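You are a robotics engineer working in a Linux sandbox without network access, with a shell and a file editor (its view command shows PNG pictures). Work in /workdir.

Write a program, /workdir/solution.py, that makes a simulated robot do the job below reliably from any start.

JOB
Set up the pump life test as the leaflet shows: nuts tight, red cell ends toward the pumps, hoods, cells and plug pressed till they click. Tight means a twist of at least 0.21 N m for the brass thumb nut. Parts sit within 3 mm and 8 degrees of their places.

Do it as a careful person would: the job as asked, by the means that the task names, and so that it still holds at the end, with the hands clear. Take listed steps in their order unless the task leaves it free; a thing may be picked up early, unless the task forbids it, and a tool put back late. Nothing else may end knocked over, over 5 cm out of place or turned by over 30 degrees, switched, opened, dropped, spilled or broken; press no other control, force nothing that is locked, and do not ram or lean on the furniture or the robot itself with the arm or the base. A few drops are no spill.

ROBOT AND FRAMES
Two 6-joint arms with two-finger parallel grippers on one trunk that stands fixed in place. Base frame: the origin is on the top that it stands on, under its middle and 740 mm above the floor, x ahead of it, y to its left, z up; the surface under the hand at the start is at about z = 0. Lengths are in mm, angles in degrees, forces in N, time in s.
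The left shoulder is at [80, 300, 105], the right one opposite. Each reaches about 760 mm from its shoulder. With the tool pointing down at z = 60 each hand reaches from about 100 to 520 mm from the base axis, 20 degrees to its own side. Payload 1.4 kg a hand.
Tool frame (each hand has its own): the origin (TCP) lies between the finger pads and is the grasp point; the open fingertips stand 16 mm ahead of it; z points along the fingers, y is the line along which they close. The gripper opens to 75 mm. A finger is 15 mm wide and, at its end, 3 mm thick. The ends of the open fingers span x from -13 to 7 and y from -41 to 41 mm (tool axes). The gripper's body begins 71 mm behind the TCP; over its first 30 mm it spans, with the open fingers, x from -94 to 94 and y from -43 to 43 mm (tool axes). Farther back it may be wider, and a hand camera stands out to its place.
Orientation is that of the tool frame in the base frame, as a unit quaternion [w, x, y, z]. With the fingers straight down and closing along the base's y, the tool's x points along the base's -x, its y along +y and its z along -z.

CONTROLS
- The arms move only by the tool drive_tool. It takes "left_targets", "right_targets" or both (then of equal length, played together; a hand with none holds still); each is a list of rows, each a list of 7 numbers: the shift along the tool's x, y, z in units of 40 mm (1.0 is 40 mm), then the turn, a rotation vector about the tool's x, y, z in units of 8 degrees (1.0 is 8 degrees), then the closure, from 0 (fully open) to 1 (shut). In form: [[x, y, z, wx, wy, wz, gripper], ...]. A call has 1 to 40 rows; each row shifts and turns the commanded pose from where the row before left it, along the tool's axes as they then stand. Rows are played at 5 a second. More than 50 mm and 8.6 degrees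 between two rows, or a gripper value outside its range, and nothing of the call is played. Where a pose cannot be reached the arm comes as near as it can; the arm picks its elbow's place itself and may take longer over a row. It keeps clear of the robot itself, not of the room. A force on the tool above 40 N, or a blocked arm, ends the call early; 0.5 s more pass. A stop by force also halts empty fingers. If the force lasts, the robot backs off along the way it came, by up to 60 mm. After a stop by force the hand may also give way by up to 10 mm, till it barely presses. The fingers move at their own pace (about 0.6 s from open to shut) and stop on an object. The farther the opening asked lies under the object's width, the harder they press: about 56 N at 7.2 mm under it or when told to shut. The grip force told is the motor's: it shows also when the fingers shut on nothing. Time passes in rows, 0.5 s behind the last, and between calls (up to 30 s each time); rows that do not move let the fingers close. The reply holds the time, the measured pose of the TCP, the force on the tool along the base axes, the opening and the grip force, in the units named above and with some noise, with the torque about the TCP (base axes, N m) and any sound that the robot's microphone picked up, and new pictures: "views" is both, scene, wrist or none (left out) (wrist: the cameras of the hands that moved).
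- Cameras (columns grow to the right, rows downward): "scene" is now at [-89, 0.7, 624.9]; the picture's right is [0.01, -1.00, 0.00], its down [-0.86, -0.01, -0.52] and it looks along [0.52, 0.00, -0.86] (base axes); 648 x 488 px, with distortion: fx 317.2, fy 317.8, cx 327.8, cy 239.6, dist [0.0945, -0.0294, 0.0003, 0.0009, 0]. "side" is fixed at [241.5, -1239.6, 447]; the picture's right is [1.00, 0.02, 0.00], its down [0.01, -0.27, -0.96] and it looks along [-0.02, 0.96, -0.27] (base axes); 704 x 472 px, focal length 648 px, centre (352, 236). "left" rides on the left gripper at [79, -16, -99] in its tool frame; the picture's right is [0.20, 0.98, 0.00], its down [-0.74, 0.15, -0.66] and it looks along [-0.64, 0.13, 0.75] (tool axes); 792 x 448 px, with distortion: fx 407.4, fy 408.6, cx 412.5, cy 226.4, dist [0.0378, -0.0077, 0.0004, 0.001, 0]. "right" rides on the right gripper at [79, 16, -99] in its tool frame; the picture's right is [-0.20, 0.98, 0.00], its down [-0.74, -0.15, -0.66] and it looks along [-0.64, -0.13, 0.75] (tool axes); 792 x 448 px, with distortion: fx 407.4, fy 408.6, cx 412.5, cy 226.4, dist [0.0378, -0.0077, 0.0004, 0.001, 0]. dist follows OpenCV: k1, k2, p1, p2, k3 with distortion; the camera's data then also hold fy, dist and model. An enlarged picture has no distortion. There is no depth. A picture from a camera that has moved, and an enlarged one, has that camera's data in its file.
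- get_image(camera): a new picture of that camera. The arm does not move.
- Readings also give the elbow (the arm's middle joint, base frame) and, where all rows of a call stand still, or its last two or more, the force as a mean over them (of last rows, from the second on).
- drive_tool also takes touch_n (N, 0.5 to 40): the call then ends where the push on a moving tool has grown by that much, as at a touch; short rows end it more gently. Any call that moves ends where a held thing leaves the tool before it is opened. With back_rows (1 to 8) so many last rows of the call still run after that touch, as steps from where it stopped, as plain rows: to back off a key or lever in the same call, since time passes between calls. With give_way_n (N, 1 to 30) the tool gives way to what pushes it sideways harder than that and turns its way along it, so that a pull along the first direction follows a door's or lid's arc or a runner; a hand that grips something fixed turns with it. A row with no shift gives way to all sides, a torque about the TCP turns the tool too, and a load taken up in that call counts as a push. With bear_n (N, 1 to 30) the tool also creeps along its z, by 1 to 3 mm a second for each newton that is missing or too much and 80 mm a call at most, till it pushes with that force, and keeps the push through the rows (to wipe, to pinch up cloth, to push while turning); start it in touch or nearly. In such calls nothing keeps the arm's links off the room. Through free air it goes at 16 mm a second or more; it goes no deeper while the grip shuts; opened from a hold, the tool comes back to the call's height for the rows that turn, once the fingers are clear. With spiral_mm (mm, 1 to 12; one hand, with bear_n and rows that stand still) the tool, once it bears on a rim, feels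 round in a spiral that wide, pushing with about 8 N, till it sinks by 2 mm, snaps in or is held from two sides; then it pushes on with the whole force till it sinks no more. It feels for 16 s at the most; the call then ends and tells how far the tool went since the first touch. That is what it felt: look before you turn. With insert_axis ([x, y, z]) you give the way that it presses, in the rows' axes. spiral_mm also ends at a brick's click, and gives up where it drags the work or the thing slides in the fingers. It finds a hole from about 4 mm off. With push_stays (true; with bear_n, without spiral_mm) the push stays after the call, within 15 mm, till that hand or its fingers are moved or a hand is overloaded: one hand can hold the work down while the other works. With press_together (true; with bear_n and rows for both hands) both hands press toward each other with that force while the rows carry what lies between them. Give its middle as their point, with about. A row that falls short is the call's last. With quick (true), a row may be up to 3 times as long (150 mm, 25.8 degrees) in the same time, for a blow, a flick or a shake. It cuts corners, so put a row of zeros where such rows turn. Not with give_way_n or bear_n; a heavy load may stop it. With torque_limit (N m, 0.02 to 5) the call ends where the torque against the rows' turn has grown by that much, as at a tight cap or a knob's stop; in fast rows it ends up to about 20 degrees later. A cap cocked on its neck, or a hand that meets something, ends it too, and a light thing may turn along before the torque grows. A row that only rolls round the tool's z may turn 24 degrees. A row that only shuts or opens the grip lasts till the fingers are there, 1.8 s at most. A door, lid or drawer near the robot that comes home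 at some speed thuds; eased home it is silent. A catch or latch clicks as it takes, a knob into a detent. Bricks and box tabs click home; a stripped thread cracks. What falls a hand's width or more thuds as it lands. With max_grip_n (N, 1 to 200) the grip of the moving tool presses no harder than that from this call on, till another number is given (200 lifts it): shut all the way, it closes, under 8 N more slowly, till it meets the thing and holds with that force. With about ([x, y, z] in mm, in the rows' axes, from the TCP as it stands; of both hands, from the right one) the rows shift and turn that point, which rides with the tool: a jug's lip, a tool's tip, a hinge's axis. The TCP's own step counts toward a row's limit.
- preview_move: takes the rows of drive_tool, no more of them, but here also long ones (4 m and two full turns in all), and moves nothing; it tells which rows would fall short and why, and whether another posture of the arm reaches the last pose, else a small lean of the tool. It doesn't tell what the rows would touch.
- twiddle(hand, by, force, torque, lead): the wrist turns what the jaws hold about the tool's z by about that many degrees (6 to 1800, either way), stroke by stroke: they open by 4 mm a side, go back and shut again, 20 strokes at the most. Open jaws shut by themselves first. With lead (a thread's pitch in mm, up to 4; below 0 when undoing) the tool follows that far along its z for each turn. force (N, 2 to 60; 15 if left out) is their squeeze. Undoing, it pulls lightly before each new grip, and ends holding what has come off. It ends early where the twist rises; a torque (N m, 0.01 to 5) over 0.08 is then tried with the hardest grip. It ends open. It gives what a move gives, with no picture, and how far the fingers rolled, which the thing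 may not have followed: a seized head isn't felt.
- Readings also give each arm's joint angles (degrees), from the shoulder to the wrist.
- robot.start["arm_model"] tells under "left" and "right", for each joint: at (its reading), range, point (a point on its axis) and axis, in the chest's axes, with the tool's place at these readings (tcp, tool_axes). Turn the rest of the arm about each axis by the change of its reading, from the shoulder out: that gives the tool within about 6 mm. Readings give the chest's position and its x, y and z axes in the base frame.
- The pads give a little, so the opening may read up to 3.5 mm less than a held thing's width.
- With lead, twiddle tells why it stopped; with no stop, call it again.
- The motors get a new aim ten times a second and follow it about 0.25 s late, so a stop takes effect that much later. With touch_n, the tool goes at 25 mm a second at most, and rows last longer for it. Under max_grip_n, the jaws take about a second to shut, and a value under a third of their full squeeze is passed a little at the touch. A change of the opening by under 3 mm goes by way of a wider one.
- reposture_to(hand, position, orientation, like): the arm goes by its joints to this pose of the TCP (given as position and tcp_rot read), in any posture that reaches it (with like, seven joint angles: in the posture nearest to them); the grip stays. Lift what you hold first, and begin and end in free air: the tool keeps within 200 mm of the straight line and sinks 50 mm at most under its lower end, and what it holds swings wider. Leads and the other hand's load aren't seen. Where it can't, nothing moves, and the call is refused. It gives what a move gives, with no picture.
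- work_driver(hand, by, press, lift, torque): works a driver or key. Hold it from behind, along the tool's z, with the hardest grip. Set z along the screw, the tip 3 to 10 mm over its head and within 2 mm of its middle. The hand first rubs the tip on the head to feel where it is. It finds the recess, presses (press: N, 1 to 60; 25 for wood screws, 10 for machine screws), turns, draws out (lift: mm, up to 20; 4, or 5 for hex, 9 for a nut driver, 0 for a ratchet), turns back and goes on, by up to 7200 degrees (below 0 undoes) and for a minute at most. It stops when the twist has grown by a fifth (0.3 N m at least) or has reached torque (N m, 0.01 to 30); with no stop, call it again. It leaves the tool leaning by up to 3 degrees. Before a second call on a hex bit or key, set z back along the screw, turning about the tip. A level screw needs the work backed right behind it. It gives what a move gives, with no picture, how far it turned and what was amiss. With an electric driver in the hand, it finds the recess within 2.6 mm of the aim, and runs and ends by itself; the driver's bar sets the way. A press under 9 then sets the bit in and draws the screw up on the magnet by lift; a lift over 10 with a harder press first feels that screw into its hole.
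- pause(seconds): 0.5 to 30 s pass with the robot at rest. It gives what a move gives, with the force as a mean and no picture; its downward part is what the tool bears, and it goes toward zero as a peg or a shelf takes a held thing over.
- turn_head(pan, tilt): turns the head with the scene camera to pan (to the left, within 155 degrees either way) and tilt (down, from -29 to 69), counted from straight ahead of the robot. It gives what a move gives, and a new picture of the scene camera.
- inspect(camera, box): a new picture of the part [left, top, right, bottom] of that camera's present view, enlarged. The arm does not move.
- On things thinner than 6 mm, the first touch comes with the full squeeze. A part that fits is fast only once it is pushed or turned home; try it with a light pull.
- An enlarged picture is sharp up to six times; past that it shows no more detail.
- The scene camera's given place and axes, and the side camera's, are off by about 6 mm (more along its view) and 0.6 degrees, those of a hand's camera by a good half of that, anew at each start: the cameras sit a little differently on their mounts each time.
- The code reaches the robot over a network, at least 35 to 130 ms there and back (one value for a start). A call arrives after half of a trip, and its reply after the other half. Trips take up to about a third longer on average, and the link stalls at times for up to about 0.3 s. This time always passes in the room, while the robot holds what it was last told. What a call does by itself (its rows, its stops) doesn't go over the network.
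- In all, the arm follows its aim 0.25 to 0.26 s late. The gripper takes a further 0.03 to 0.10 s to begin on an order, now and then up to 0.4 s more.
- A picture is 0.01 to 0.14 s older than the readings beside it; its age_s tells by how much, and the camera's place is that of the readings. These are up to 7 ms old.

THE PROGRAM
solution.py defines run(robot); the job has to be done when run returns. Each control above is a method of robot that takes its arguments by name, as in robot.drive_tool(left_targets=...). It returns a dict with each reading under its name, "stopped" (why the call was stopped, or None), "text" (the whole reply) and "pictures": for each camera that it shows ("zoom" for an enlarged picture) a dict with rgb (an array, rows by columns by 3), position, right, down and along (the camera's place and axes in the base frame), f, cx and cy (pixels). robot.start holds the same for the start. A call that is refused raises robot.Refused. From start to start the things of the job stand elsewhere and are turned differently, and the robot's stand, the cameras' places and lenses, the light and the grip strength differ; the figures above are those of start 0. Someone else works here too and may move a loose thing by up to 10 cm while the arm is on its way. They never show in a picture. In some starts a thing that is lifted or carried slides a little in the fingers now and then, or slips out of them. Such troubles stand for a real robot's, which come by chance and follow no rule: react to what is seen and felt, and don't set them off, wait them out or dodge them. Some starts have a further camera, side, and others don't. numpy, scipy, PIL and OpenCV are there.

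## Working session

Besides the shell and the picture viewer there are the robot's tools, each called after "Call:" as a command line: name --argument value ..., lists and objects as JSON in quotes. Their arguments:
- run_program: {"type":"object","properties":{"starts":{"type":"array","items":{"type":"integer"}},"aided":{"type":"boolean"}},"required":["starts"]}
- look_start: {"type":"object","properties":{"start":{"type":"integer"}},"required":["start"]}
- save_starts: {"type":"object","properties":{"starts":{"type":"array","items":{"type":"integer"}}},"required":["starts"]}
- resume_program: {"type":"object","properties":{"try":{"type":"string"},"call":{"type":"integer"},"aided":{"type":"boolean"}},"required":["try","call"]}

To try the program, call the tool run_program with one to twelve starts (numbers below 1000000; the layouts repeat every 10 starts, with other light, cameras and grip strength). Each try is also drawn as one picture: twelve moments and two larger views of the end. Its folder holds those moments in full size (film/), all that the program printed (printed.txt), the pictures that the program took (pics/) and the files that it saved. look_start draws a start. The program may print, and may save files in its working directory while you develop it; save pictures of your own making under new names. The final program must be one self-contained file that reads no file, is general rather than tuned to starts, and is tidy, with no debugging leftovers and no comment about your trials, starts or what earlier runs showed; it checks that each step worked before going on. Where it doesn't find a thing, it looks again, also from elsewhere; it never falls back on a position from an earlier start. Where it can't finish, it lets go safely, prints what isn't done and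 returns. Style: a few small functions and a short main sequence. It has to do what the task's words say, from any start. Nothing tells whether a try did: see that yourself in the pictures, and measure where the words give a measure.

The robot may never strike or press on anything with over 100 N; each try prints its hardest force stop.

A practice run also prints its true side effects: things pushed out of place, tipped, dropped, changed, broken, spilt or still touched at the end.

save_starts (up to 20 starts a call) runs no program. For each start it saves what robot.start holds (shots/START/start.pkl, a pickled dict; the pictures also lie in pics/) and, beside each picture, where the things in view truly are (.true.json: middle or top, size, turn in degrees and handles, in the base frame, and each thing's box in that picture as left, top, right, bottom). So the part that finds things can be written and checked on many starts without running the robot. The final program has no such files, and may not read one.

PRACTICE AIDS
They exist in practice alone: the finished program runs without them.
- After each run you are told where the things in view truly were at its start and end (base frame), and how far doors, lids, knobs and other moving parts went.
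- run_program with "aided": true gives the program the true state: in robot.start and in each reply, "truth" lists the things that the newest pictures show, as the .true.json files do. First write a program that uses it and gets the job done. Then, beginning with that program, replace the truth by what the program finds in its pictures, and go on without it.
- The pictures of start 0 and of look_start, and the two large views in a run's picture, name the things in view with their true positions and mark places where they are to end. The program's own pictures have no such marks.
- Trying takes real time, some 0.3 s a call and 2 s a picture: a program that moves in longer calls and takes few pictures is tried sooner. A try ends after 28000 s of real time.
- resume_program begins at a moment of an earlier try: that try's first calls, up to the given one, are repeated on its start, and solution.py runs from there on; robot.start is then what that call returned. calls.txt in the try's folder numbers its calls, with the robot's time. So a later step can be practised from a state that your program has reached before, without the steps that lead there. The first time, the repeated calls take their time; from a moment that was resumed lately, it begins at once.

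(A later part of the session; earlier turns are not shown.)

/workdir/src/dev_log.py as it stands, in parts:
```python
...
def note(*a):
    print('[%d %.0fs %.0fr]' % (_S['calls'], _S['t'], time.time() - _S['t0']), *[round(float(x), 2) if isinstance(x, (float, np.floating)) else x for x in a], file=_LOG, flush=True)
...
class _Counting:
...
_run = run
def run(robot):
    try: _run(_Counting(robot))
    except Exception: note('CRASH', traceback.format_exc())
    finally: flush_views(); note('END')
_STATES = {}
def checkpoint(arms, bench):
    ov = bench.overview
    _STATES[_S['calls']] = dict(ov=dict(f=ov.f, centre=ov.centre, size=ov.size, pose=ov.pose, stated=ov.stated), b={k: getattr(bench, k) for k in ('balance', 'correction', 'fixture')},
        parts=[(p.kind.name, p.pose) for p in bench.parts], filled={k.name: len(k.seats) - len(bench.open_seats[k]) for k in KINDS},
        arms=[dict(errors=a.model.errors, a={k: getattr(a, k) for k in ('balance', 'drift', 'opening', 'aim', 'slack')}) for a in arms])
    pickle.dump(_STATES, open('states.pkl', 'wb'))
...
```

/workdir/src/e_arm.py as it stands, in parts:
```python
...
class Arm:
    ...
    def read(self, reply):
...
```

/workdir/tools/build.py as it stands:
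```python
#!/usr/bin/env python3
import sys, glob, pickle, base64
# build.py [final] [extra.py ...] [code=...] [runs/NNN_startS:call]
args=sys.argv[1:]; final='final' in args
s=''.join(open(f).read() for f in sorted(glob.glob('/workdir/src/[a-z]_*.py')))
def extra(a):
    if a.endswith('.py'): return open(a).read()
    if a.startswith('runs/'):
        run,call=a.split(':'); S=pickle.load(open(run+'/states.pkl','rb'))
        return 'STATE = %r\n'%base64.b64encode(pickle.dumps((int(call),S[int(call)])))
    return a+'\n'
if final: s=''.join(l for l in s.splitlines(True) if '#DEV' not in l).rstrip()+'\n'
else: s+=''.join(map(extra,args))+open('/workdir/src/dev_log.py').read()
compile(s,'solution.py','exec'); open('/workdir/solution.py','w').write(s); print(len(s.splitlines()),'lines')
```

```bash
cd /workdir && cat src/e_arm.py
```

```text
# ---------------------------------------------------------------- arms

# Balls (x, y, z, radius) that cover one finger, from its inner face, and the rest of the hand.
FINGER_BALLS = np.array([(4.5, 1.4, 12.7, 1.7), (-3.2, 1.4, 12.7, 1.7), (4, 2.3, 4, 2.5), (-10, 2, 4, 2.3),
                         (3, 3.2, -6, 3.4), (-18, 2.5, -6, 3), (2, 5, -18, 5.5), (-13, 5, -18, 5.5),
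                         (-28, 4, -19, 5), (1, 8, -32, 8.5), (-22, 8, -32, 8.5), (-45, 7, -35, 7),
                         *[(x, 12, -54, 13) for x in range(-82, 0, 20)]])
BODY_BALLS = np.array([*[(x, y, -80, 19) for x in (-6, -42, -76) for y in (-34, 0, 34)],
                       *[(-44, 0, z, 33) for z in (-115, -150, -185)]])
CAMERA_BALLS = np.array([(86, -17, -108, 19), (55, -13, -115, 10), (20, -8, -120, 10)])
# Balls on the left hand that the robot keeps off the axes of its upper arms.
SHY_BALLS = np.array([(70, -17, -130, 75), (-44, 0, -200, 88), *[(x, y * s, z, r) for s in (1, -1) for x, y, z, r in (
    (0, 39, 12, 51), (0, 42, -25, 54), (-45, 44, -35, 56), (-82, 50, -54, 62), (-10, 60, -70, 59), (-10, 20, -73, 59))]])
FRICTION = np.array([0.33, 0.6, 0.55, 0.5, 0.35, 0.33])  # how far a moving joint trails its aim
# A swing that dies away leaves a joint at its aim in spite of friction.
SWINGS = np.outer([1, -0.87, 0.75, -0.62, 0.5, -0.36, 0], [0.7, 0.95, -0.95, 0.75, -0.65, 0.65])
ALL_JOINTS = np.ones(6, bool)
PARKED = np.array([95.0, -20, 15, -8, 0, 0])  # the left arm, out of the way and of the head camera's view


def off_segment(points, start, end):
    along = np.clip((points - start) @ (end - start) / norm(end - start) ** 2, 0, 1)
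    return norm(points - start - np.outer(along, end - start), axis=1)


def distances(balls, solids, table=0):
    """For each ball the distance to the table or the nearest solid, 30 mm at the most."""
    result = np.minimum(balls[:, 2] - balls[:, 3] - table, 30)
    for frame, pieces in solids:
        local = (balls[:, :3] - frame[:3, 3]) @ frame[:3, :3]
        for piece in pieces:
            near = np.flatnonzero(norm(local - piece.middle, axis=1) < piece.radius + balls[:, 3] + 30)
            if piece.faces is not None and len(near):
                apart = (local[near] @ piece.faces[:, :3].T + piece.faces[:, 3]).max(1) - balls[near, 3]
                result[near] = np.minimum(result[near], apart)
    return result


def effort(first, second):
    """How many rows the move between two postures takes at travelling speed."""
    change = change_to(tool_pose(second), tool_pose(first))
    return max(norm(change[:3]) / 36, norm(change[3:]) / 7.5, abs(second - first).max() / 14)


def paced(path):
    """Postures, one a row, that follow a path of postures and start and end gently."""
    fine = np.concatenate([np.linspace(a, b, 2 + int(2 * effort(a, b))) for a, b in zip(path, path[1:])])
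    done = np.cumsum([0] + [effort(a, b) + 1e-6 for a, b in zip(fine, fine[1:])])
    steps = np.r_[0.5, np.ones(max(0, int(np.ceil(done[-1] - 1)))), 0.5]
    marks = np.cumsum(steps) / steps.sum() * done[-1]
    return list(np.stack([np.interp(marks, done, joint) for joint in fine.T], 1))


class Arm:
    """One arm. Poses given to it and told by it are true ones, in the frame of the bench."""

    def __init__(self, robot, bench, name):
        self.robot, self.bench, self.name = robot, bench, name
        self.side = 1 if name == "left" else -1
        self.model = Calibration(self.side)
        self.balance = 1.0
        self.drift = np.eye(4)  # what the last look at the fixture adds to the model
        self.opening = 75.0
        self.load, self.hold = None, None  # the part in the fingers, and its pose in the tool frame
        self.joints, self.slack, self.clicks = np.zeros(6), np.zeros(6), 0
        self.other_arm = (np.array(skeleton(PARKED)[:2]) + [0, 600, 0]) * [1, -self.side, 1]
        self.mishaps = []  # hand poses of moves that failed
        self.read(robot.start)
        self.aim = self.joints

    @property
    def hand(self):
        return self.drift @ self.model.tool(self.joints + self.slack)

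    def joints_for(self, hand):
        return self.model.joints(inv(self.drift) @ hand)

    def track(self, joints):
        self.slack = np.clip(self.slack - (joints - self.joints), -BACKLASH, BACKLASH)
        self.joints = joints

    def read(self, reply):
        w, *xyz = reply[f"{self.name}_tcp_rot"]
        tool = pose(reply[f"{self.name}_position"], Rotation.from_quat([*xyz, w]).as_matrix())
        self.track(joints_at(inv(self.model.stand) @ tool))
        self.gap, self.squeeze = reply[f"{self.name}_finger_gap"], reply[f"{self.name}_finger_force"]
        self.force = np.array(reply[f"{self.name}_ft_force"])
        self.torque = np.array(reply[f"{self.name}_ft_torque"])
        self.clicks += any(sound in str(reply.get("heard")) for sound in ("snap", "click"))
        note_reply(self, reply)  #DEV

    def play(self, postures, **options):
        """Drive the aim through these postures, one a row. Tells why it stopped early, if it did."""
        rows, longest = [], 3 if options.get("quick") else 1.1
        for posture in postures:
            for joints in np.linspace(self.aim, posture, 2 + int(effort(self.aim, posture) / longest))[1:]:
                step = inv(tool_pose(self.aim)) @ tool_pose(joints)
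                rows.append(np.r_[step[:3, 3] / 40, turn_vector(step[:3, :3]) / 8, 1 - self.opening / 75].tolist())
                self.aim = joints
        for first in range(0, len(rows), 40):
            reply = self.robot.drive_tool(**{f"{self.name}_targets": rows[first:first + 40]}, **options)
            self.read(reply)
            stop = reply["stopped"] or next((key for key in reply if "out of reach" in key), None)
            if stop:
                self.aim = self.joints
                return stop
        return None

    def move(self, postures, **options):
        stop = self.play(postures, **options)
        if self.load and self.gap < self.load.kind.width - 6:
            self.load = None
            raise Failed("a part slipped out of the fingers")
        if stop:
            raise Failed(f"the {self.name} arm was stopped: {stop}")

    def set_fingers(self, opening, force=200):
        self.opening = float(np.clip(opening, 0, 75))
        self.play([self.aim] * (1 if opening else 3), max_grip_n=force)

    def balls(self, joints, gap, bulk=None):
        """Balls that cover the hand and its load in that posture, and the hand's distance to the upper arms."""
        finger = FINGER_BALLS + [0, gap / 2, 0, 0]
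        balls = np.r_[finger, finger * [1, -1, 1, 1], BODY_BALLS, CAMERA_BALLS * [1, self.side, 1, 1]]
        if bulk is not None:
            balls = np.r_[balls, np.c_[bulk, np.zeros(len(bulk))]]
        shoulder, elbow, motor, tool = skeleton(joints + self.model.bias(joints))
        balls = np.r_[np.c_[apply(tool, balls[:, :3]), balls[:, 3]], [[*motor, 45]]]
        shy = apply(tool, SHY_BALLS[:, :3] * [1, self.side, 1])
        apart = np.minimum(off_segment(shy, shoulder, elbow), off_segment(shy, *self.other_arm) - 10) - SHY_BALLS[:, 3]
        return np.c_[apply(self.model.foot, balls[:, :3]), balls[:, 3]], apart.min()

    def room(self, postures, gap, solids, bulk=None, table=0):
        """The free distance round each ball of the hand: one row for each posture."""
        balls, own = zip(*(self.balls(joints, gap, bulk) for joints in postures))
        return np.c_[distances(np.concatenate(balls), solids, table).reshape(len(own), -1), own]

    def strain(self, hands, rise, gap, solids):
        """How awkward it is to come down by rise mm to each of these poses: infinite if impossible."""
        heights = np.linspace(0, rise, 2 + int(rise / 16))
        costs, ways = np.full(len(hands), np.inf), {}
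        for index, hand in enumerate(hands):
            way = [self.model.joints(raised(hand, height)) for height in heights]
            spare = min(map(leeway, way))
            if spare > 1.5:
                ways[index] = way
                stretch = norm(hand[:2, 3] - self.model.foot[:2, 3]) / 450
                repeats = sum(norm(change_to(hand, mishap)) < 25 for mishap in self.mishaps)
                costs[index] = 3 * np.exp(-spare / 5) + stretch ** 4 + norm(way[0][4:] / [40, 100]) ** 2 + 2 * repeats
        if ways:
            room = self.room(sum(ways.values(), []), gap, solids, table=-4)
            room = room.reshape(len(ways), len(heights), -1).min(1)
            room[:, 2 * len(FINGER_BALLS):] -= 2
            costs[list(ways)] += np.where(room.min(1) > 0.3, np.exp(-room / 3).sum(1), np.inf)
        return costs

    def leaning(self, hand):
        """The posture for a hand pose, with the fingers swung outward as far as reach demands."""
        outward = turn(UP * self.model.joints(hand)[0]) @ [0, -1, 0]
        postures = (self.model.joints(nudged(hand, np.r_[0, 0, 0, outward * lean])) for lean in range(0, 60, 2))
        return next((joints for joints in postures if leeway(joints) > 1), None)

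    def routes(self, target):
        """Ways from the present posture to another: the direct one, then ever higher arches."""
        yield [self.aim, target]
        ends = [self.model.tool(joints) for joints in (self.aim, target)]
        for top in np.arange(min(end[2, 3] for end in ends) + 20, 330, 20):
            up, down = ([self.leaning(raised(end, rise)) for rise in np.arange(top - end[2, 3], 0, -20)[::-1]]
                        for end in ends)
            if all(joints is not None for joints in up + down):
                yield [self.aim, *up, *down[::-1], target]

    def travel(self, target):
        """Go to a posture by the lowest way that keeps hand and load clear of everything."""
        bulk = apply(self.hold, self.load.kind.bulk) if self.load else None
        gap, solids = max(self.gap, self.opening), self.bench.solids()
        best, widest = None, -10.0
        for route in self.routes(target):
            rows = [self.aim, *paced(route)]
            fine = np.concatenate([np.linspace(a, b, 3, endpoint=False) for a, b in zip(rows, rows[1:])])
            room = self.room([*fine, target], gap, solids, bulk, table=10).min(1)
            index = np.arange(len(room))
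            wanted = np.minimum(14, np.minimum(room[0] - 1 + index / 2, room[-1] - 1 + index[::-1] / 2))
            spare = (room - wanted).min()
            if spare > widest and (room >= np.minimum(wanted, 1)).all():
                best, widest = rows[1:], spare
            if spare >= 0:
                break
        if best is None:
            raise Failed(f"the {self.name} arm has no free way")
        note("travel", target, "rows", len(best), "spare", widest)  #DEV
        self.drift = np.eye(4)
        self.move(best)

    def aims(self, postures):
        """What to aim at so that the loaded arm comes to rest in these postures."""
        lift = lead_for(postures[-1], self.hold[:3, 3], UP * self.load.kind.weight) if self.load else 0
        return list(np.clip(np.array(postures) + lift, *LIMITS.T))

    def glide(self, goal, step=10):
        """Move along a straight line, by so many mm a row, with each aim leading by the joint's friction."""
        start = self.hand
        change = change_to(goal, start)
        count = int(max(norm(change[:3]) / step, norm(change[3:]) / 6)) + 1
        way = np.array([self.joints_for(nudged(start, change * k / count)) for k in range(count + 1)])
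        if min(map(leeway, way[1:])) < -1:
            raise Failed(f"the {self.name} arm cannot reach that far")
        leading = way[1:] + FRICTION * np.clip(np.diff(way, axis=0) * count / 0.2, -1, 1)
        self.move(self.aims([*leading, leading[-1], way[-1]]))
        note("glide", change[:3], "miss", change_to(goal, self.hand))  #DEV

    def swing_out(self, posture, chosen=ALL_JOINTS):
        """Bring the chosen joints to rest at a posture close by. Tells by how much they missed it.

        Rows only shift the robot's aim, and a stop resets it; where the joints rest shows where it is.
        """
        self.move(np.where(chosen, self.aims(posture + SWINGS), self.aim))
        self.slack = np.where(chosen, 0, self.slack)
        off = chosen * (self.joints - posture)
        self.aim = self.aim + off * np.clip(abs(off) * 1.3, 0.2, 0.9)
        if chosen.all(): note("  swing", posture, "off", off, "F", self.force)  #DEV
        return abs(off).max()

    def reach(self, posture):
        """Travel to a posture and come to rest there."""
        self.travel(posture)
        if self.swing_out(posture) > 0.7:
            self.swing_out(posture)

    def settle(self, goal, points=(PAD,), across=2.0, along=1.2, course=UP):
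        """Correct the pose, by as few joints as will do, till these points of the tool are near enough."""
        exact = self.joints_for(goal)
        weigh = np.eye(3) / across + np.outer(course, course) * (1 / along - 1 / across)
        for _ in range(8):
            miss = (apply(goal, points) - apply(self.hand, points)) @ weigh
            upright = norm(change_to(goal, self.hand)[3:]) < 1.2
            note("  settle", norm(miss, axis=1).max(), change_to(goal, self.hand), exact - self.joints)  #DEV
            if upright and norm(miss, axis=1).max() < 1:
                return
            for chosen in np.array([[0, 0, 0, 1, 1, 1], [0, 1, 0, 1, 1, 1], ALL_JOINTS], bool):
                slopes = (levers(self.joints, points) @ weigh).reshape(6, -1) * chosen[:, None]
                rest = miss.ravel() - (exact - self.joints) @ slopes
                extra = np.linalg.solve(slopes @ slopes.T + np.eye(6) / 2, slopes @ rest)
                if upright and abs(rest - extra @ slopes).max() < 0.6 and norm(extra[3:]) < 0.75:
                    break
            self.swing_out(exact + extra, chosen)
        if norm(goal[:3, 3] - self.hand[:3, 3]) > 5:
            raise Failed(f"something is in the {self.name} hand's way")

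    def dip(self, goal, points, rise, depth):
        """Bring tool points down through a pose by the shoulder alone, which keeps them on course.

        Tells how far they got beyond it.
        """
        joints = self.joints_for(goal)
        course = levers(joints, points)[1].mean(0)
        down = np.array([0, -1 / course[2], 0, 0, 0, 0])
        over = self.drift @ self.model.tool(joints - down * rise)
        if norm(over[:3, 3] - self.hand[:3, 3]) > 5:
            self.glide(over)
        self.settle(over, points, across=0.7, along=4, course=course / norm(course))
        way = (apply(self.hand, points) - apply(goal, points))[:, 2].mean() + depth
        first = np.where(down, self.aims([self.joints + FRICTION])[0], self.aim)
        self.move([first + down * min(mm, way) for mm in np.arange(3, way + 6, 3)])
        return (apply(goal, points) - apply(self.hand, points))[:, 2].mean()

    def push(self, hand, point, forces):
        """Bear down at a point of the tool, which stays at that pose, with these forces, one a row."""
        joints = self.joints_for(hand)
        postures = self.aims([joints + lead_for(joints, point, -UP * force) for force in forces])
        self.move(paced([self.aim, postures[0]]) + postures[1:])
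        note("push", forces[-1], change_to(self.hand, hand), self.force, "clicks", self.clicks)  #DEV

    def look(self):
        """A picture of the hand's camera."""
        view = View(self.robot.get_image(camera=self.name)["pictures"][self.name], self.balance)
        self.track(self.model.reading(view))
        view.joints = self.joints + self.slack
        note_view(view, self)  #DEV
        return self.placed(view)

    def placed(self, view):
        hand = self.drift @ self.model.tool(view.joints)
        _, rims, roots = finger_pieces(self.gap)
        view.pose, view.blockers = hand @ self.model.mount, [(hand, rims + roots)]
        return view

    def sight_fixture(self, view, widely=False):
        self.placed(view)
        rolls, depths, reach = ((-8, -4, 0, 4, 8), (-12, 0, 12), 80) if widely else ((0,), (0,), 25)
        guesses = [view.pose @ pose(UP * depth, turn(UP * roll)) @ inv(view.pose) @ self.bench.fixture
                   for roll in rolls for depth in depths]
        fits = [Fit(view, guess, FIXTURE, [20, 20, 20, 4, 4, 4], reach) for guess in guesses]
        return max((fit for fit in fits if fit.support > 0.58 and fit.count > 250),
                   key=lambda fit: fit.support, default=None)

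    def check_drift(self, view):
        """Correct the hand's pose by what the picture shows of the fixture."""
        load = [(self.hand @ self.hold, self.load.kind.pieces)] if self.load else []
        fit = Fit(view, self.bench.fixture, self.bench.assembly, [1.5, 1.5, 1, 0.2, 0.2, 0.3], 8, load)
        before = self.hand  #DEV
        if fit.support > 0.45 and fit.count > 80:
            self.drift = self.bench.fixture @ inv(fit.pose) @ self.drift
            self.placed(view)
        note("drift", fit.support, fit.count, change_to(self.hand, before))  #DEV

    def check_hold(self, view):
        """See how the load sits in the fingers: as it did, or slid along their faces."""
        kind, hand = self.load.kind, self.hand
        fits = []
        for deviations, reach in (([0.7, 0.5, 0.3, 0.2, 0.5, 0.3], 5), ([4, 0.5, 4, 0.3, 6, 0.5], 30)):
            axes = np.kron(np.eye(2), hand[:3, :3]) * deviations
            fits.append(Fit(view, hand @ self.hold, kind.pieces, axes @ axes.T, reach))
        steady, slid = fits
        fit = slid if slid.support > steady.support + 0.1 else steady
        note("hold", kind.name, *[(round(float(f.support), 2), int(f.count), change_to(inv(hand) @ f.pose, self.hold)) for f in fits])  #DEV
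        if fit.support > 0.4:
            self.hold = inv(hand) @ fit.pose

    def vantage(self, point, yaw, lean, height):
        """The posture in which the camera faces a point, with the fingers at that height."""
        axes = attitude(yaw, lean)
        eye, sight = axes @ self.model.mount[:3, 3], axes @ [-0.47, 0.1 * self.side, 0.88]
        return self.leaning(pose(point - sight * (point[2] - height - eye[2]) / sight[2] - eye, axes))

    def calibrate(self):
        """Look at the fixture from several postures and work out the arm's errors."""
        views, fits = [], []
        for y, yaw, lean, height in ((70, 10, 0, 130), (90, 75, 20, 135), (60, 95, 0, 135), (0, 50, 25, 130),
                                     (-40, 35, 5, 130), (-30, -10, 15, 110), (40, -30, 10, 110), (50, 20, 25, 70)):
            self.travel(self.vantage(apply(self.bench.fixture, [0, y * self.side, 12]),
                                     -yaw * self.side, lean, height))
            self.play([self.aim])
            views.append(self.look())
            fit = (fits and self.sight_fixture(views[-1])) or self.sight_fixture(views[-1], widely=True)
            if fit:
                fits.append(fit)
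                self.model.solve(self.bench.fixture, fits)
        fits = [fit for fit in map(self.sight_fixture, views) if fit]
        if len(fits) < 4:
            raise Failed(f"the {self.name} hand's camera does not find the fixture")
        self.balance = colour_balance(fits)
        blend = copy.copy(views[0])
        blend.rgb, blend.pose, blend.blockers = np.mean([view.rgb for view in views], 0), self.model.mount, []
        tips, _, roots = finger_pieces(self.gap)
        fingers = max((Fit(blend, pose(blend.pose[:3, 2] * depth), tips + roots, [6, 6, 6, 0.3, 0.3, 0.3], 45)
                       for depth in (-6, 0, 6)), key=lambda fit: fit.support)
        self.model.solve(self.bench.fixture, fits, fingers if fingers.support > 0.6 else None)
        note("calibrated", self.name, np.array([f.support for f in fits]), fingers.support, fingers.pose[:3, 3], self.model.errors, self.balance)  #DEV

    def park(self):
        posture = PARKED * [self.side, 1, 1, 1, 1, 1]
        if abs(self.aim - posture).max() > 3:
            self.reach(posture)
```

```bash
cd /workdir && cat src/f_bench.py src/g_plan.py src/h_job.py
```

```text
# ---------------------------------------------------------------- the bench

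def blobs(view, mask, height, least, most):
    """The patches of a mask with an area in that range, as level poses with x along their length."""
    mask = cv2.morphologyEx(mask.astype(np.uint8) * view.valid, cv2.MORPH_OPEN, np.ones((2, 2), np.uint8))
    _, labels, stats, middles = cv2.connectedComponentsWithStats(mask)
    depths = apply(inv(view.pose), view.at_height(middles, height))[:, 2]
    areas = stats[:, cv2.CC_STAT_AREA] * (depths / view.f) ** 2
    for label in np.flatnonzero((depths > 0) & (least < areas) & (areas < most)):
        points = view.at_height(np.argwhere(labels == label)[:, ::-1], height)
        length = np.linalg.eigh(np.cov(points[:, :2].T))[1][:, 1]
        yield pose(points.mean(0), turn(UP * bearing(length)))


def fit_part(view, kind, guess, doubt, blockers=(), depth=0.05):
    """Fit an upright part that is within doubt mm of a guess, and within depth mm of its height."""
    reach = doubt * view.f / norm(view.pose[:3, 3] - guess[:3, 3])
    return Fit(view, guess, kind.pieces, [doubt, doubt, depth, 0.05, 0.05, 0.05 if kind.round else 5], reach, blockers)


def sightings(view, kind):
    """Fits of the parts of a kind that rest in view."""
    height, least, most = kind.patch
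    guesses = []
    for mask in kind.masks(*cv2.split(view.rgb)):
        for blob in blobs(view, mask, kind.rests[0] + height, least, most):
            if all(norm(blob[:2, 3] - guess[:2, 3]) > 4 for guess in guesses):
                guesses += [spun(level(blob, kind.rests[0]), yaw) for yaw in ((0, 180) if kind is CELL else [0])]
    fits = [fit_part(view, kind, guess, 14) for guess in guesses]
    return [fit for fit in fits if fit.support > 0.67]


def colour_balance(fits):
    """Gains that make the fixture's plate a medium grey."""
    spots = box((-50, -30, -10, 70), (-100, -50, 0, 50, 100), [12])
    seen = []
    for fit in fits:
        points = apply(fit.pose, spots)
        pixels = fit.view.project(points)
        free = fit.view.shows(pixels)
        for frame, pieces in [(fit.pose, FIXTURE), *fit.view.blockers]:
            free &= ~hidden(fit.view.pose[:3, 3], points, frame, pieces)
        seen += list(fit.view.colours(pixels[None])[0][free])
    return 120 / np.median(seen, 0)


class Bench:
    """What stands where on the table, and the head camera that watches it."""

    def __init__(self, robot):
        self.robot = robot
        self.overview = View(robot.start["pictures"]["scene"])
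        self.balance, self.correction = 1.0, np.eye(4)
        self.fixture = None
        self.assembly = list(FIXTURE)  # with the parts that are seated on it
        self.parts = []  # the loose ones
        self.open_seats = {kind: list(kind.seats) for kind in KINDS}

    def solids(self, without=None):
        return [(pose(), ROBOT), (self.fixture, [LEAFLET, *self.assembly]),
                *[(part.pose, part.kind.pieces) for part in self.parts if part is not without]]

    def fill_seat(self, kind):
        seat = self.open_seats[kind].pop(0)
        self.assembly += [Piece(apply(seat, piece.points), piece.cue, piece.faces is not None) for piece in kind.pieces]

    def look(self, middle, radius):
        """An enlarged picture of the head camera round a point."""
        pixels = self.overview.project(apply(inv(self.correction), lathe([(radius, 0)]) + middle))
        low, high = np.maximum(pixels.min(0), 0), np.minimum(pixels.max(0), self.overview.size)
        reply = self.robot.inspect(camera="scene", box=[int(v) for v in (*low, *high)])
        view = View(reply["pictures"]["zoom"], self.balance)
        view.pose = self.correction @ view.stated
        note_view(view, self)  #DEV
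        return view

    def fit_fixture(self, view):
        """The best match of the fixture to any four red terminals in a row."""
        reds = np.array([blob[:3, 3] for blob in blobs(view, PLUG.masks(*cv2.split(view.rgb))[0], 26, 120, 700)])
        fits = []
        for left, right in itertools.permutations(reds, 2):
            four = np.linspace(left, right, 4)
            if (left[1] > right[1] and abs(norm(left - right) - 150) < 12
                    and norm(four[:, None] - reds, axis=2).min(1).max() < 6):
                guess = pose(four.mean(0), turn(UP * (bearing(left - right) - 90))) @ pose([5, 0, -26])
                fits.append(Fit(view, guess, FIXTURE, [15, 15, 15, 1.5, 1.5, 2], 15))
        return max((fit for fit in fits if fit.support > 0.45), key=lambda fit: fit.support, default=None)

    def find_fixture(self):
        """Find the fixture, and by it the error in the head camera's place."""
        for middle in ([300, 0, 0], [300, 150, 0], [300, -150, 0]):
            rough = self.fit_fixture(self.look(middle, 270))
            fit = rough and self.fit_fixture(self.look(rough.pose[:3, 3], 170))
            if fit:
                self.fixture = level(fit.pose)
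                self.correction = self.fixture @ inv(fit.pose)
                self.balance = colour_balance([fit])
                note("fixture", fit.support, change_to(fit.pose, np.eye(4)), self.balance)  #DEV
                return
        raise Failed("the fixture was not found")

    def survey(self):
        """Find the loose parts anew."""
        self.parts = []
        self.enter([self.look(middle, 260) for middle in ([290, 200, 0], [290, -200, 0], [400, 0, 0])])

    def enter(self, views):
        """Add the loose parts in these pictures that are not yet known."""
        for kind in KINDS:
            fits = [fit for view in views if self.open_seats[kind] for fit in sightings(view, kind)]
            for fit in sorted(fits, key=lambda fit: -fit.count * fit.support):
                middle = np.r_[fit.pose[:2, 3], 0, 0] + [[0, 0, 6, 0], [0, 0, fit.pose[2, 3] + 3, 0]]
                if distances(middle, self.solids(), -50).min() > 4:
                    self.parts.append(Part(kind, level(fit.pose, kind.rests[0])))
        note("parts", [(p.kind.name, *p.pose[:2, 3].round().astype(int).tolist()) for p in self.parts])  #DEV

    def refind(self, view, part, doubt):
        """Correct a part's pose by a close picture of it."""
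        kind, others = part.kind, self.solids(part)[1:]
        rough = fit_part(view, kind, part.pose, doubt, others, depth=doubt / 3)
        height = min(kind.rests, key=lambda rest: abs(rest - rough.pose[2, 3]))
        guess = level(pose(view.at_height(view.project(rough.pose[:3, 3]), height), rough.pose[:3, :3]), height)
        fit = fit_part(view, kind, guess, 3, others)
        note("refind", kind.name, fit.support, fit.count, "moved", change_to(fit.pose, part.pose), "z", rough.pose[2, 3])  #DEV
        if fit.support < 0.55 or fit.count < 15:
            raise Failed(f"the {kind.name} is no longer where it was")
        part.pose = level(fit.pose, height)


# ---------------------------------------------------------------- planning

HOVER = 8  # the gap left under the fingers or the load before they go down


@dataclass
class Move:
    """An arm takes a part with a grasp and brings it to a goal."""
    cost: float
    arm: Arm = None
    part: Part = None
    grasp: np.ndarray = None
    goal: np.ndarray = None
    final: bool = True  # whether the goal is the part's seat


def cheapest(moves):
    return min(moves, key=lambda move: move.cost, default=Move(np.inf))


def headroom(kind):
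    """How far above its grasp the open hand is clear of a part."""
    return kind.height - kind.tips + HOVER


def best_move(arm, part, start, goal, leans, depth):
    """The easiest way for an arm to bring a part from start to goal in one grasp."""
    kind, solids = part.kind, arm.bench.solids(part)
    yaws = np.arange(-180, 180, 15 if kind.round else 180)
    best = Move(np.inf)
    for rank, lean in enumerate(leans):
        if best.cost < 1 + rank / 2:
            break
        grasps = [kind.grasp(yaw, lean) for yaw in yaws]
        taking = arm.strain([start @ grasp for grasp in grasps], headroom(kind), kind.width + 8, solids)
        if np.isinf(taking.min()):
            continue
        leaving = arm.strain([goal @ grasp for grasp in grasps], depth + HOVER, kind.width + 5, solids)
        first, second = [np.argmin(taking + leaving)] * 2 if kind is CELL else (taking.argmin(), leaving.argmin())
        best = cheapest([best, Move(taking[first] + leaving[second] + rank / 2, arm, part, grasps[first],
                                    spun(goal, yaws[second] - yaws[first]))])
    return best


def free_spots(bench, part):
    """Poses on the table, the roomiest first, where a part can be put down to be gripped anew."""
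    grid = box(range(120, 330, 15), range(-300, 301, 15), [8])
    room = distances(np.c_[grid, np.full(len(grid), 35)], bench.solids(part), -100)
    spots = []
    for index in np.argsort(norm(grid - [220, 0, 0], axis=1) / 30 - room):
        if room[index] > 0 and all(norm(grid[index] - spot) > 90 for spot in spots):
            spots.append(grid[index])
    return [pose([x, y, min(part.kind.rests)], turn(UP * yaw))
            for x, y, _ in spots[:6] for yaw in range(0, 360, 360 if part.kind.round else 30)]


def next_move(arms, bench, kind):
    """The easiest move to the kind's next seat, else to a spot from which it can get there."""
    def to_seat(part, start):
        leans = kind.leans[:1] if kind is NUT else kind.leans
        return cheapest(best_move(arm, part, start, seat, leans, kind.depth) for arm in arms)

    def by_way_of(part, spot):
        onward = to_seat(part, spot).cost
        move = cheapest(best_move(arm, part, part.pose, spot, kind.leans, 10) for arm in arms if onward < np.inf)
        move.cost, move.final = move.cost + onward + 1, False
        return move

    seat = bench.fixture @ bench.open_seats[kind][0]
    parts = [part for part in bench.parts if part.kind is kind]
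    if not parts:
        raise Failed(f"no loose {kind.name} was found")
    move = cheapest(to_seat(part, part.pose) for part in parts)
    if move.cost > 5:
        move = cheapest([move, *[by_way_of(part, spot) for part in parts for spot in free_spots(bench, part)]])
    if not move.arm:
        raise Failed(f"no {kind.name} can be gripped")
    return move


# ---------------------------------------------------------------- handling

def best_opening(arm, part, hand):
    """The opening that keeps the fingers farthest from a part and from its neighbours."""
    gaps = part.kind.width + np.arange(7, 28, 3)
    return min(gaps, key=lambda gap: arm.strain([hand], 0, gap, arm.bench.solids())[0])


def grip(arm, part, hand):
    """Close the fingers on a part. Where they meet its tray go a little higher, where nothing, lower."""
    opening = best_opening(arm, part, hand)
    for attempt in range(3):
        arm.set_fingers(opening)
        if attempt == 0:
            arm.settle(raised(hand, headroom(part.kind)), along=5)
            arm.glide(raised(hand, 1))
        arm.settle(hand)
        arm.set_fingers(0, 40)
        note("gripped", part.kind.name, arm.gap, arm.squeeze, change_to(arm.hand, hand))  #DEV
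        excess = arm.gap + 1 - part.kind.width
        if abs(excess) < 2:
            arm.bench.parts.remove(part)
            arm.load, arm.hold = part, inv(arm.hand) @ part.pose
            arm.hold[1, 3] = 0
            return
        hand = raised(hand, 1.8 * np.sign(excess))
    raise Failed(f"the fingers missed the {part.kind.name}")


def pick(arm, part, grasp):
    """Look where the part is now, grip it and lift it."""
    arm.opening = 75
    for doubt in (12, 4, 4):
        over = raised(part.pose @ grasp, headroom(part.kind))
        arm.reach(arm.model.joints(over))
        arm.bench.refind(arm.look(), part, doubt)
        if norm((part.pose @ grasp - over)[:2, 3]) < 4:
            break
    grip(arm, part, part.pose @ grasp)
    lifted = raised(arm.hand, 18)
    arm.glide(lifted)
    if arm.hand[2, 3] < lifted[2, 3] - 12:
        arm.load = None
        raise Failed(f"the {part.kind.name} does not come up")


def line_up(arm, goal):
    """Bring the load near a pose, and see where it and the fixture truly are."""
    arm.reach(arm.model.joints(goal @ inv(arm.hold)))
    for _ in range(3):
        view = arm.look()
        arm.check_drift(view)
        arm.check_hold(view)
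        miss = change_to(goal, arm.hand @ arm.hold)
        note("line up", miss)  #DEV
        if norm(miss[:2]) < 3.5 and norm(miss[3:]) < 1.5:
            return
        arm.glide(goal @ inv(arm.hold))
        arm.swing_out(arm.joints_for(goal @ inv(arm.hold)))


def press(arm, goal, till_click=False):
    """Push the load down, ever harder, till it is home. Tells whether it got there."""
    hand, foot = goal @ inv(arm.hold), arm.hold[:3, 3]
    if arm.hand[2, 3] > hand[2, 3] + 2:
        arm.glide(hand, 4)
    for force in (5, 9, 13, 17, 22) if till_click else (5, 9, 13):
        arm.push(hand, foot, [force - 2, force, force])
        above = arm.hand[2, 3] - hand[2, 3]
        home = arm.clicks and above < 4 if till_click else above < 2.5
        if home:
            break
    if force > 5:
        arm.push(hand, foot, [4])
    note("PRESSED", arm.load.kind.name, home, force, change_to(arm.hand @ arm.hold, goal))  #DEV
    return home


def insert(arm, goal):
    """Bring the load into its seat. Where it catches, lift it and try a little aside."""
    kind = arm.load.kind
    for attempt in range(10):
        if attempt % 2 == 0:
            line_up(arm, raised(goal, kind.depth + HOVER))
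        aside = turn(UP * attempt * 137) @ [0.5 * attempt ** 0.5 * (attempt > 1), 0, kind.mouth]
        hand = pose(aside) @ goal @ inv(arm.hold)
        arm.clicks = 0
        sunk = arm.dip(hand, apply(arm.hold, kind.marks), HOVER - 1, 8)
        note("DIP", kind.name, attempt, sunk, change_to(arm.hand @ arm.hold, goal))  #DEV
        if sunk > 2.2 and press(arm, raised(goal, kind.thread), kind.clicks):
            return
        arm.look()  #DEV
        arm.glide(raised(hand, HOVER), 6)
    raise Failed(f"the {kind.name} does not go into its place")


def release(arm, opening):
    """Open the fingers without pulling at what they hold."""
    arm.load = None
    arm.move([arm.joints])
    arm.set_fingers(opening)


def let_go(arm, kind):
    hand = arm.hand
    release(arm, kind.width + 9)
    arm.glide(raised(hand, headroom(kind)))


def put_down(arm, spot):
    part = arm.load
    line_up(arm, raised(spot, 10 + HOVER))
    if not press(arm, spot):
        raise Failed(f"something is in the way of the {part.kind.name}")
    part.pose = spot
    arm.bench.parts.append(part)
    let_go(arm, part.kind)


# ---------------------------------------------------------------- nuts

def wind(arm, goal, yaws, push=0, **options):
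    """Turn the hand round a nut's axis through these yaws. Tells whether a rising twist stopped it."""
    postures = [arm.joints_for(raised(goal, 2) @ NUT.grasp(yaw, 0)) for yaw in yaws]
    stop = arm.play(arm.aims([joints + lead_for(joints, PAD, -UP * push) for joints in postures]),
                    quick=True, **options)
    if stop and "torque" not in stop:
        raise Failed(f"the {arm.name} arm was stopped: {stop}")
    return bool(stop)


def stroke_yaws(arm, goal):
    """The yaws round a nut that the wrist allows, clockwise, and the index of the present one."""
    now = bearing((inv(goal) @ arm.hand)[:3, 1]) - 90
    yaws = [yaw for yaw in now - arm.joints[5] + np.arange(135, -136, -15)
            if leeway(arm.joints_for(goal @ NUT.grasp(yaw, 0))) > 3]
    return yaws, np.argmin(abs(yaws - now))


def regrip(arm, goal, share, force):
    """Let go of the nut and grip it anew, at that share of a stroke."""
    release(arm, NUT.width + 11)
    yaws, now = stroke_yaws(arm, goal)
    first = int(share * len(yaws))
    wind(arm, goal, np.linspace(yaws[now], yaws[first], 2 + abs(now - first) * 3 // 4))
    arm.settle(raised(goal, 2) @ NUT.grasp(yaws[first], 0), across=3, along=2)
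    arm.set_fingers(0, force)
    if abs(arm.gap - NUT.width) > 4:
        raise Failed("the nut is not on its stud")


def tighten(arm, goal):
    """Turn the nut in small steps with a hard grip. Tells whether the twist came well over the one asked."""
    regrip(arm, goal, 0.35, 200)
    start = bearing((inv(goal) @ arm.hand)[:3, 1]) - 90
    for angle in range(3, 70, 3):
        wind(arm, goal, [start - angle] * 4)
        note("tighten", angle, arm.torque, arm.gap)  #DEV
        if arm.torque[2] > TIGHT:
            return True
    return False


def screw(arm, goal):
    """Run the nut down its stud with a light grip till it meets the bar, then tighten it."""
    arm.set_fingers(0, 15)
    for stroke in range(22):
        yaws, now = stroke_yaws(arm, goal)
        met = wind(arm, goal, yaws[now:], push=3, torque_limit=0.15)
        note("stroke", stroke, len(yaws[now:]), met, change_to(arm.hand, goal)[:3], arm.torque, arm.force, arm.gap)  #DEV
        if (met or stroke > 13) and tighten(arm, goal):
            return
        regrip(arm, goal, 0, 15)
    raise Failed("the nut does not get tight")


TIGHT = 0.48  # N m as the motors tell it: the 0.21 asked for, the joints' friction and a margin


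# ---------------------------------------------------------------- the job

def seat(arm, goal):
    kind = arm.load.kind
    insert(arm, goal)
    if kind.thread:
        screw(arm, goal)
    arm.bench.fill_seat(kind)
    let_go(arm, kind)
    arm.opening = 75  #DEV
    arm.swing_out(arm.joints)  #DEV
    view = arm.look()  #DEV
    arm.check_drift(view)  #DEV
    fit = fit_part(view, kind, goal, 1, [(arm.bench.fixture, arm.bench.assembly[:-len(kind.pieces)])], depth=5)  #DEV
    note("SEATED", kind.name, fit.support, change_to(fit.pose, goal))  #DEV


def carry_out(move, arms):
    for arm in arms:
        if arm is not move.arm:
            arm.park()
    try:
        pick(move.arm, move.part, move.grasp)
        (seat if move.final else put_down)(move.arm, move.goal)
    except Failed:
        move.arm.mishaps += [move.part.pose @ move.grasp, move.goal @ move.grasp]
        raise


def set_aside(arm):
    """Put the load down wherever that is easiest."""
    part, bench = arm.load, arm.bench
    spots = [part.pose] if part.kind is BAR else [
        spun(spot, yaw) for spot in free_spots(bench, part) for yaw in range(0, 360, 30 if part.kind.round else 360)]
    costs = arm.strain([spot @ inv(arm.hold) for spot in spots], 20, part.kind.width + 5, bench.solids())
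    put_down(arm, spots[costs.argmin()])


def withdraw(arm):
    """After a failed step: get the hand free and empty, and park it."""
    for _ in range(4):
        try:
            if not arm.load and arm.gap < 60:
                release(arm, arm.gap + 12)
            if arm.hand[2, 3] < 150:
                arm.glide(arm.model.tool(arm.leaning(raised(arm.hand, 30))))
                arm.swing_out(arm.joints)
            if arm.load:
                set_aside(arm)
            arm.park()
            return
        except Failed as trouble:
            print(f"While withdrawing, {trouble}.")
            note("FAILED withdraw", trouble)  #DEV


def fit_all(kind, arms, bench):
    """Seat all parts of a kind. After a failure, clear the hands, look at the table and go on."""
    failures = 0
    while bench.open_seats[kind]:
        try:
            checkpoint(arms, bench)  #DEV
            move = next_move(arms, bench, kind)
            note("MOVE", kind.name, move.arm.name, move.final, move.cost, move.part.pose[:3, 3], move.goal[:3, 3], "lean", np.degrees(np.arcsin(-move.grasp[2, 0])))  #DEV
            carry_out(move, arms)
        except Failed as trouble:
            note("FAILED", trouble, [f.name for f in traceback.extract_tb(trouble.__traceback__)])  #DEV
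            failures += 1
            for arm in arms:
                withdraw(arm)
            if failures > 4:
                raise
            bench.survey()


def prepare(robot):
    bench = Bench(robot)
    bench.find_fixture()
    arms = [Arm(robot, bench, name) for name in ("left", "right")]
    for arm in arms:
        arm.move(paced([arm.aim] + [arm.leaning(raised(arm.hand, height)) for height in (15, 30, 50, 70)]))
        arm.park()
    bench.survey()
    for arm in arms:
        arm.calibrate()
        arm.park()
    return arms, bench


def run(robot):
    arms, bench = prepare(robot)
    for kind in ORDER:
        try:
            fit_all(kind, arms, bench)
        except Failed as trouble:
            note("GIVEUP", kind.name, trouble)
            print("Not done:", kind.name, trouble)
    for arm in arms:
        arm.park()
    bench.look(bench.fixture[:3, 3] + [30, 0, 30], 170)
    note("ALLDONE", {k.name: len(v) for k, v in bench.open_seats.items() if v})
ORDER = KINDS  #DEV
```

```bash
cd /workdir && python3 - <<'E'
import re
s=open('src/dev_log.py').read()
s=s.replace("'slack', 'droop')","'slack')")
s=s.replace("""    try: _run(_Counting(robot))
    finally:""","""    try: _run(_Counting(robot))
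    except Exception: note('CRASH', traceback.format_exc())
    finally:""")
open('src/dev_log.py','w').write(s)
E
python3 - <<'E'
import glob,collections
for d in sorted(glob.glob('/workdir/runs/014_*')):
    for l in open(d+'/log.txt'):
        if ' parts ' in l:
            p=eval(l.split(' parts ')[1]); print(d[-3:],len(p),dict(collections.Counter(x[0] for x in p)))
    print('   ',open(d+'/log.txt').readlines()[-1].strip())
E
python3 tools/build.py
```

```text
200 20 {'socket': 4, 'pump': 4, 'bar': 1, 'nut': 2, 'hood': 4, 'cell': 4, 'plug': 1}
    [63 99s 144r] END
201 20 {'socket': 4, 'pump': 4, 'bar': 1, 'nut': 2, 'hood': 4, 'cell': 4, 'plug': 1}
    [63 96s 148r] END
202 20 {'socket': 4, 'pump': 4, 'bar': 1, 'nut': 2, 'hood': 4, 'cell': 4, 'plug': 1}
    [63 94s 143r] END
203 20 {'socket': 4, 'pump': 4, 'bar': 1, 'nut': 2, 'hood': 4, 'cell': 4, 'plug': 1}
    [63 99s 154r] END
204 20 {'socket': 4, 'pump': 4, 'bar': 1, 'nut': 2, 'hood': 4, 'cell': 4, 'plug': 1}
    [63 93s 141r] END
205 20 {'socket': 4, 'pump': 4, 'bar': 1, 'nut': 2, 'hood': 4, 'cell': 4, 'plug': 1}
    [63 94s 147r] END
206 20 {'socket': 4, 'pump': 4, 'bar': 1, 'nut': 2, 'hood': 4, 'cell': 4, 'plug': 1}
    [63 100s 151r] END
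207 20 {'socket': 4, 'pump': 4, 'bar': 1, 'nut': 2, 'hood': 4, 'cell': 4, 'plug': 1}
    [63 94s 151r] END
208 20 {'socket': 4, 'pump': 4, 'bar': 1, 'nut': 2, 'hood': 4, 'cell': 4, 'plug': 1}
    [63 95s 142r] END
209 20 {'socket': 4, 'pump': 4, 'bar': 1, 'nut': 2, 'hood': 4, 'cell': 4, 'plug': 1}
    [63 94s 140r] END
210 20 {'socket': 4, 'pump': 4, 'bar': 1, 'nut': 2, 'hood': 4, 'cell': 4, 'plug': 1}
    [63 99s 149r] END
211 20 {'socket': 4, 'pump': 4, 'bar': 1, 'nut': 2, 'hood': 4, 'cell': 4, 'plug': 1}
    [63 92s 138r] END
1427 lines
```

```bash
cd /workdir && cat exp/off.py exp/plan0.py; ls runs/014_start200; cat runs/014_start200/calls.txt | tail -3 | cut -c1-300
```

```text
import glob
for f in sorted(glob.glob('/workdir/src/[a-z]_*.py')): exec(compile(open(f).read(),f,'exec'))
exec(open('/workdir/exp/dev.py').read())
def note(*a): pass
def note_view(*a): pass
def note_reply(*a): pass
def pieces(P): return [Piece(*p[1:]) for p in P]
def records(run):
    out=[]; f=open(run+'/views.pkl','rb')
    while True:
        try: out.append(pickle.load(f))
        except EOFError: break
    for name in ('zoom','left','right'):
        files=[p for p in sorted(glob.glob(f'{run}/pics/*_{name}.png'),key=lambda p:int(p.split('/')[-1].split('_')[0])) if '/000_' not in p]
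        rs=[r for r in out if r['name']==name]
        files=files[-len(rs):] if rs else []
        for r,p in zip(rs,files): r['file']=p; r['n']=int(p.split('/')[-1].split('_')[0])
    return out
def view_of(r):
    v=View(load(r['file']),r['balance']); v.pose=r['pose']; v.rec=r
    if r['mount'] is not None:
        v.hand=r['pose']@inv(r['mount']); _,rims,roots=finger_pieces(r['gap']); v.blockers=[(v.hand,rims+roots)]
    return v
def truth(s):
    return json.load(open(f'/workdir/shots/{s%10}/pics/000_scene.true.json'))['things']
exec(open('/workdir/exp/off.py').read())
import time
class Rb: start=pickle.load(open('shots/0/start.pkl','rb'))
for s in sys.argv[1:]:
    rs=records(f'runs/008_start{s}')[2:5]; b=Bench(Rb); b.fixture=rs[0]['fixture']; b.enter([view_of(r) for r in rs])
    if s=='101': b.parts.append(Part(SOCKET,pose([137,330,0])))
    if s=='104' and sum(p.kind is NUT for p in b.parts)<2: b.parts.append(Part(NUT,pose([130,-295,0])))
    arms=[Arm(Rb,b,n) for n in ('left','right')]; print('==',s,len(b.parts)); line=''
    for k in KINDS:
        line+='\n '+k.name
        while b.open_seats[k]:
            t=time.time()
            try: m=next_move(arms,b,k); fin=m.final
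            except Failed as e: line+=' FAIL '+str(e); b.fill_seat(k); continue
            y=lambda T:int(round(bearing((T@m.grasp)[:3,1])-90+180)%360-180)
            line+=' [%s%s %s L%d y%d>%d c%.1f%s]'%(m.arm.name[0],'' if fin else ' via%s'%m.goal[:2,3].astype(int),m.part.pose[:2,3].astype(int),round(np.degrees(np.arcsin(-m.grasp[2,0]))),y(m.part.pose),y(m.goal),m.cost,' %.0fs'%(time.time()-t) if time.time()-t>2 else '')
            if fin: b.parts.remove(m.part); b.fill_seat(k)
            else: m.part.pose=m.goal
    print(line[1:])
calls.txt
film
film.png
log.txt
pics
printed.txt
solution.py
views.pkl
61 89.9 s get_image
62 96.5 s drive_tool
63 98.6 s drive_tool
```

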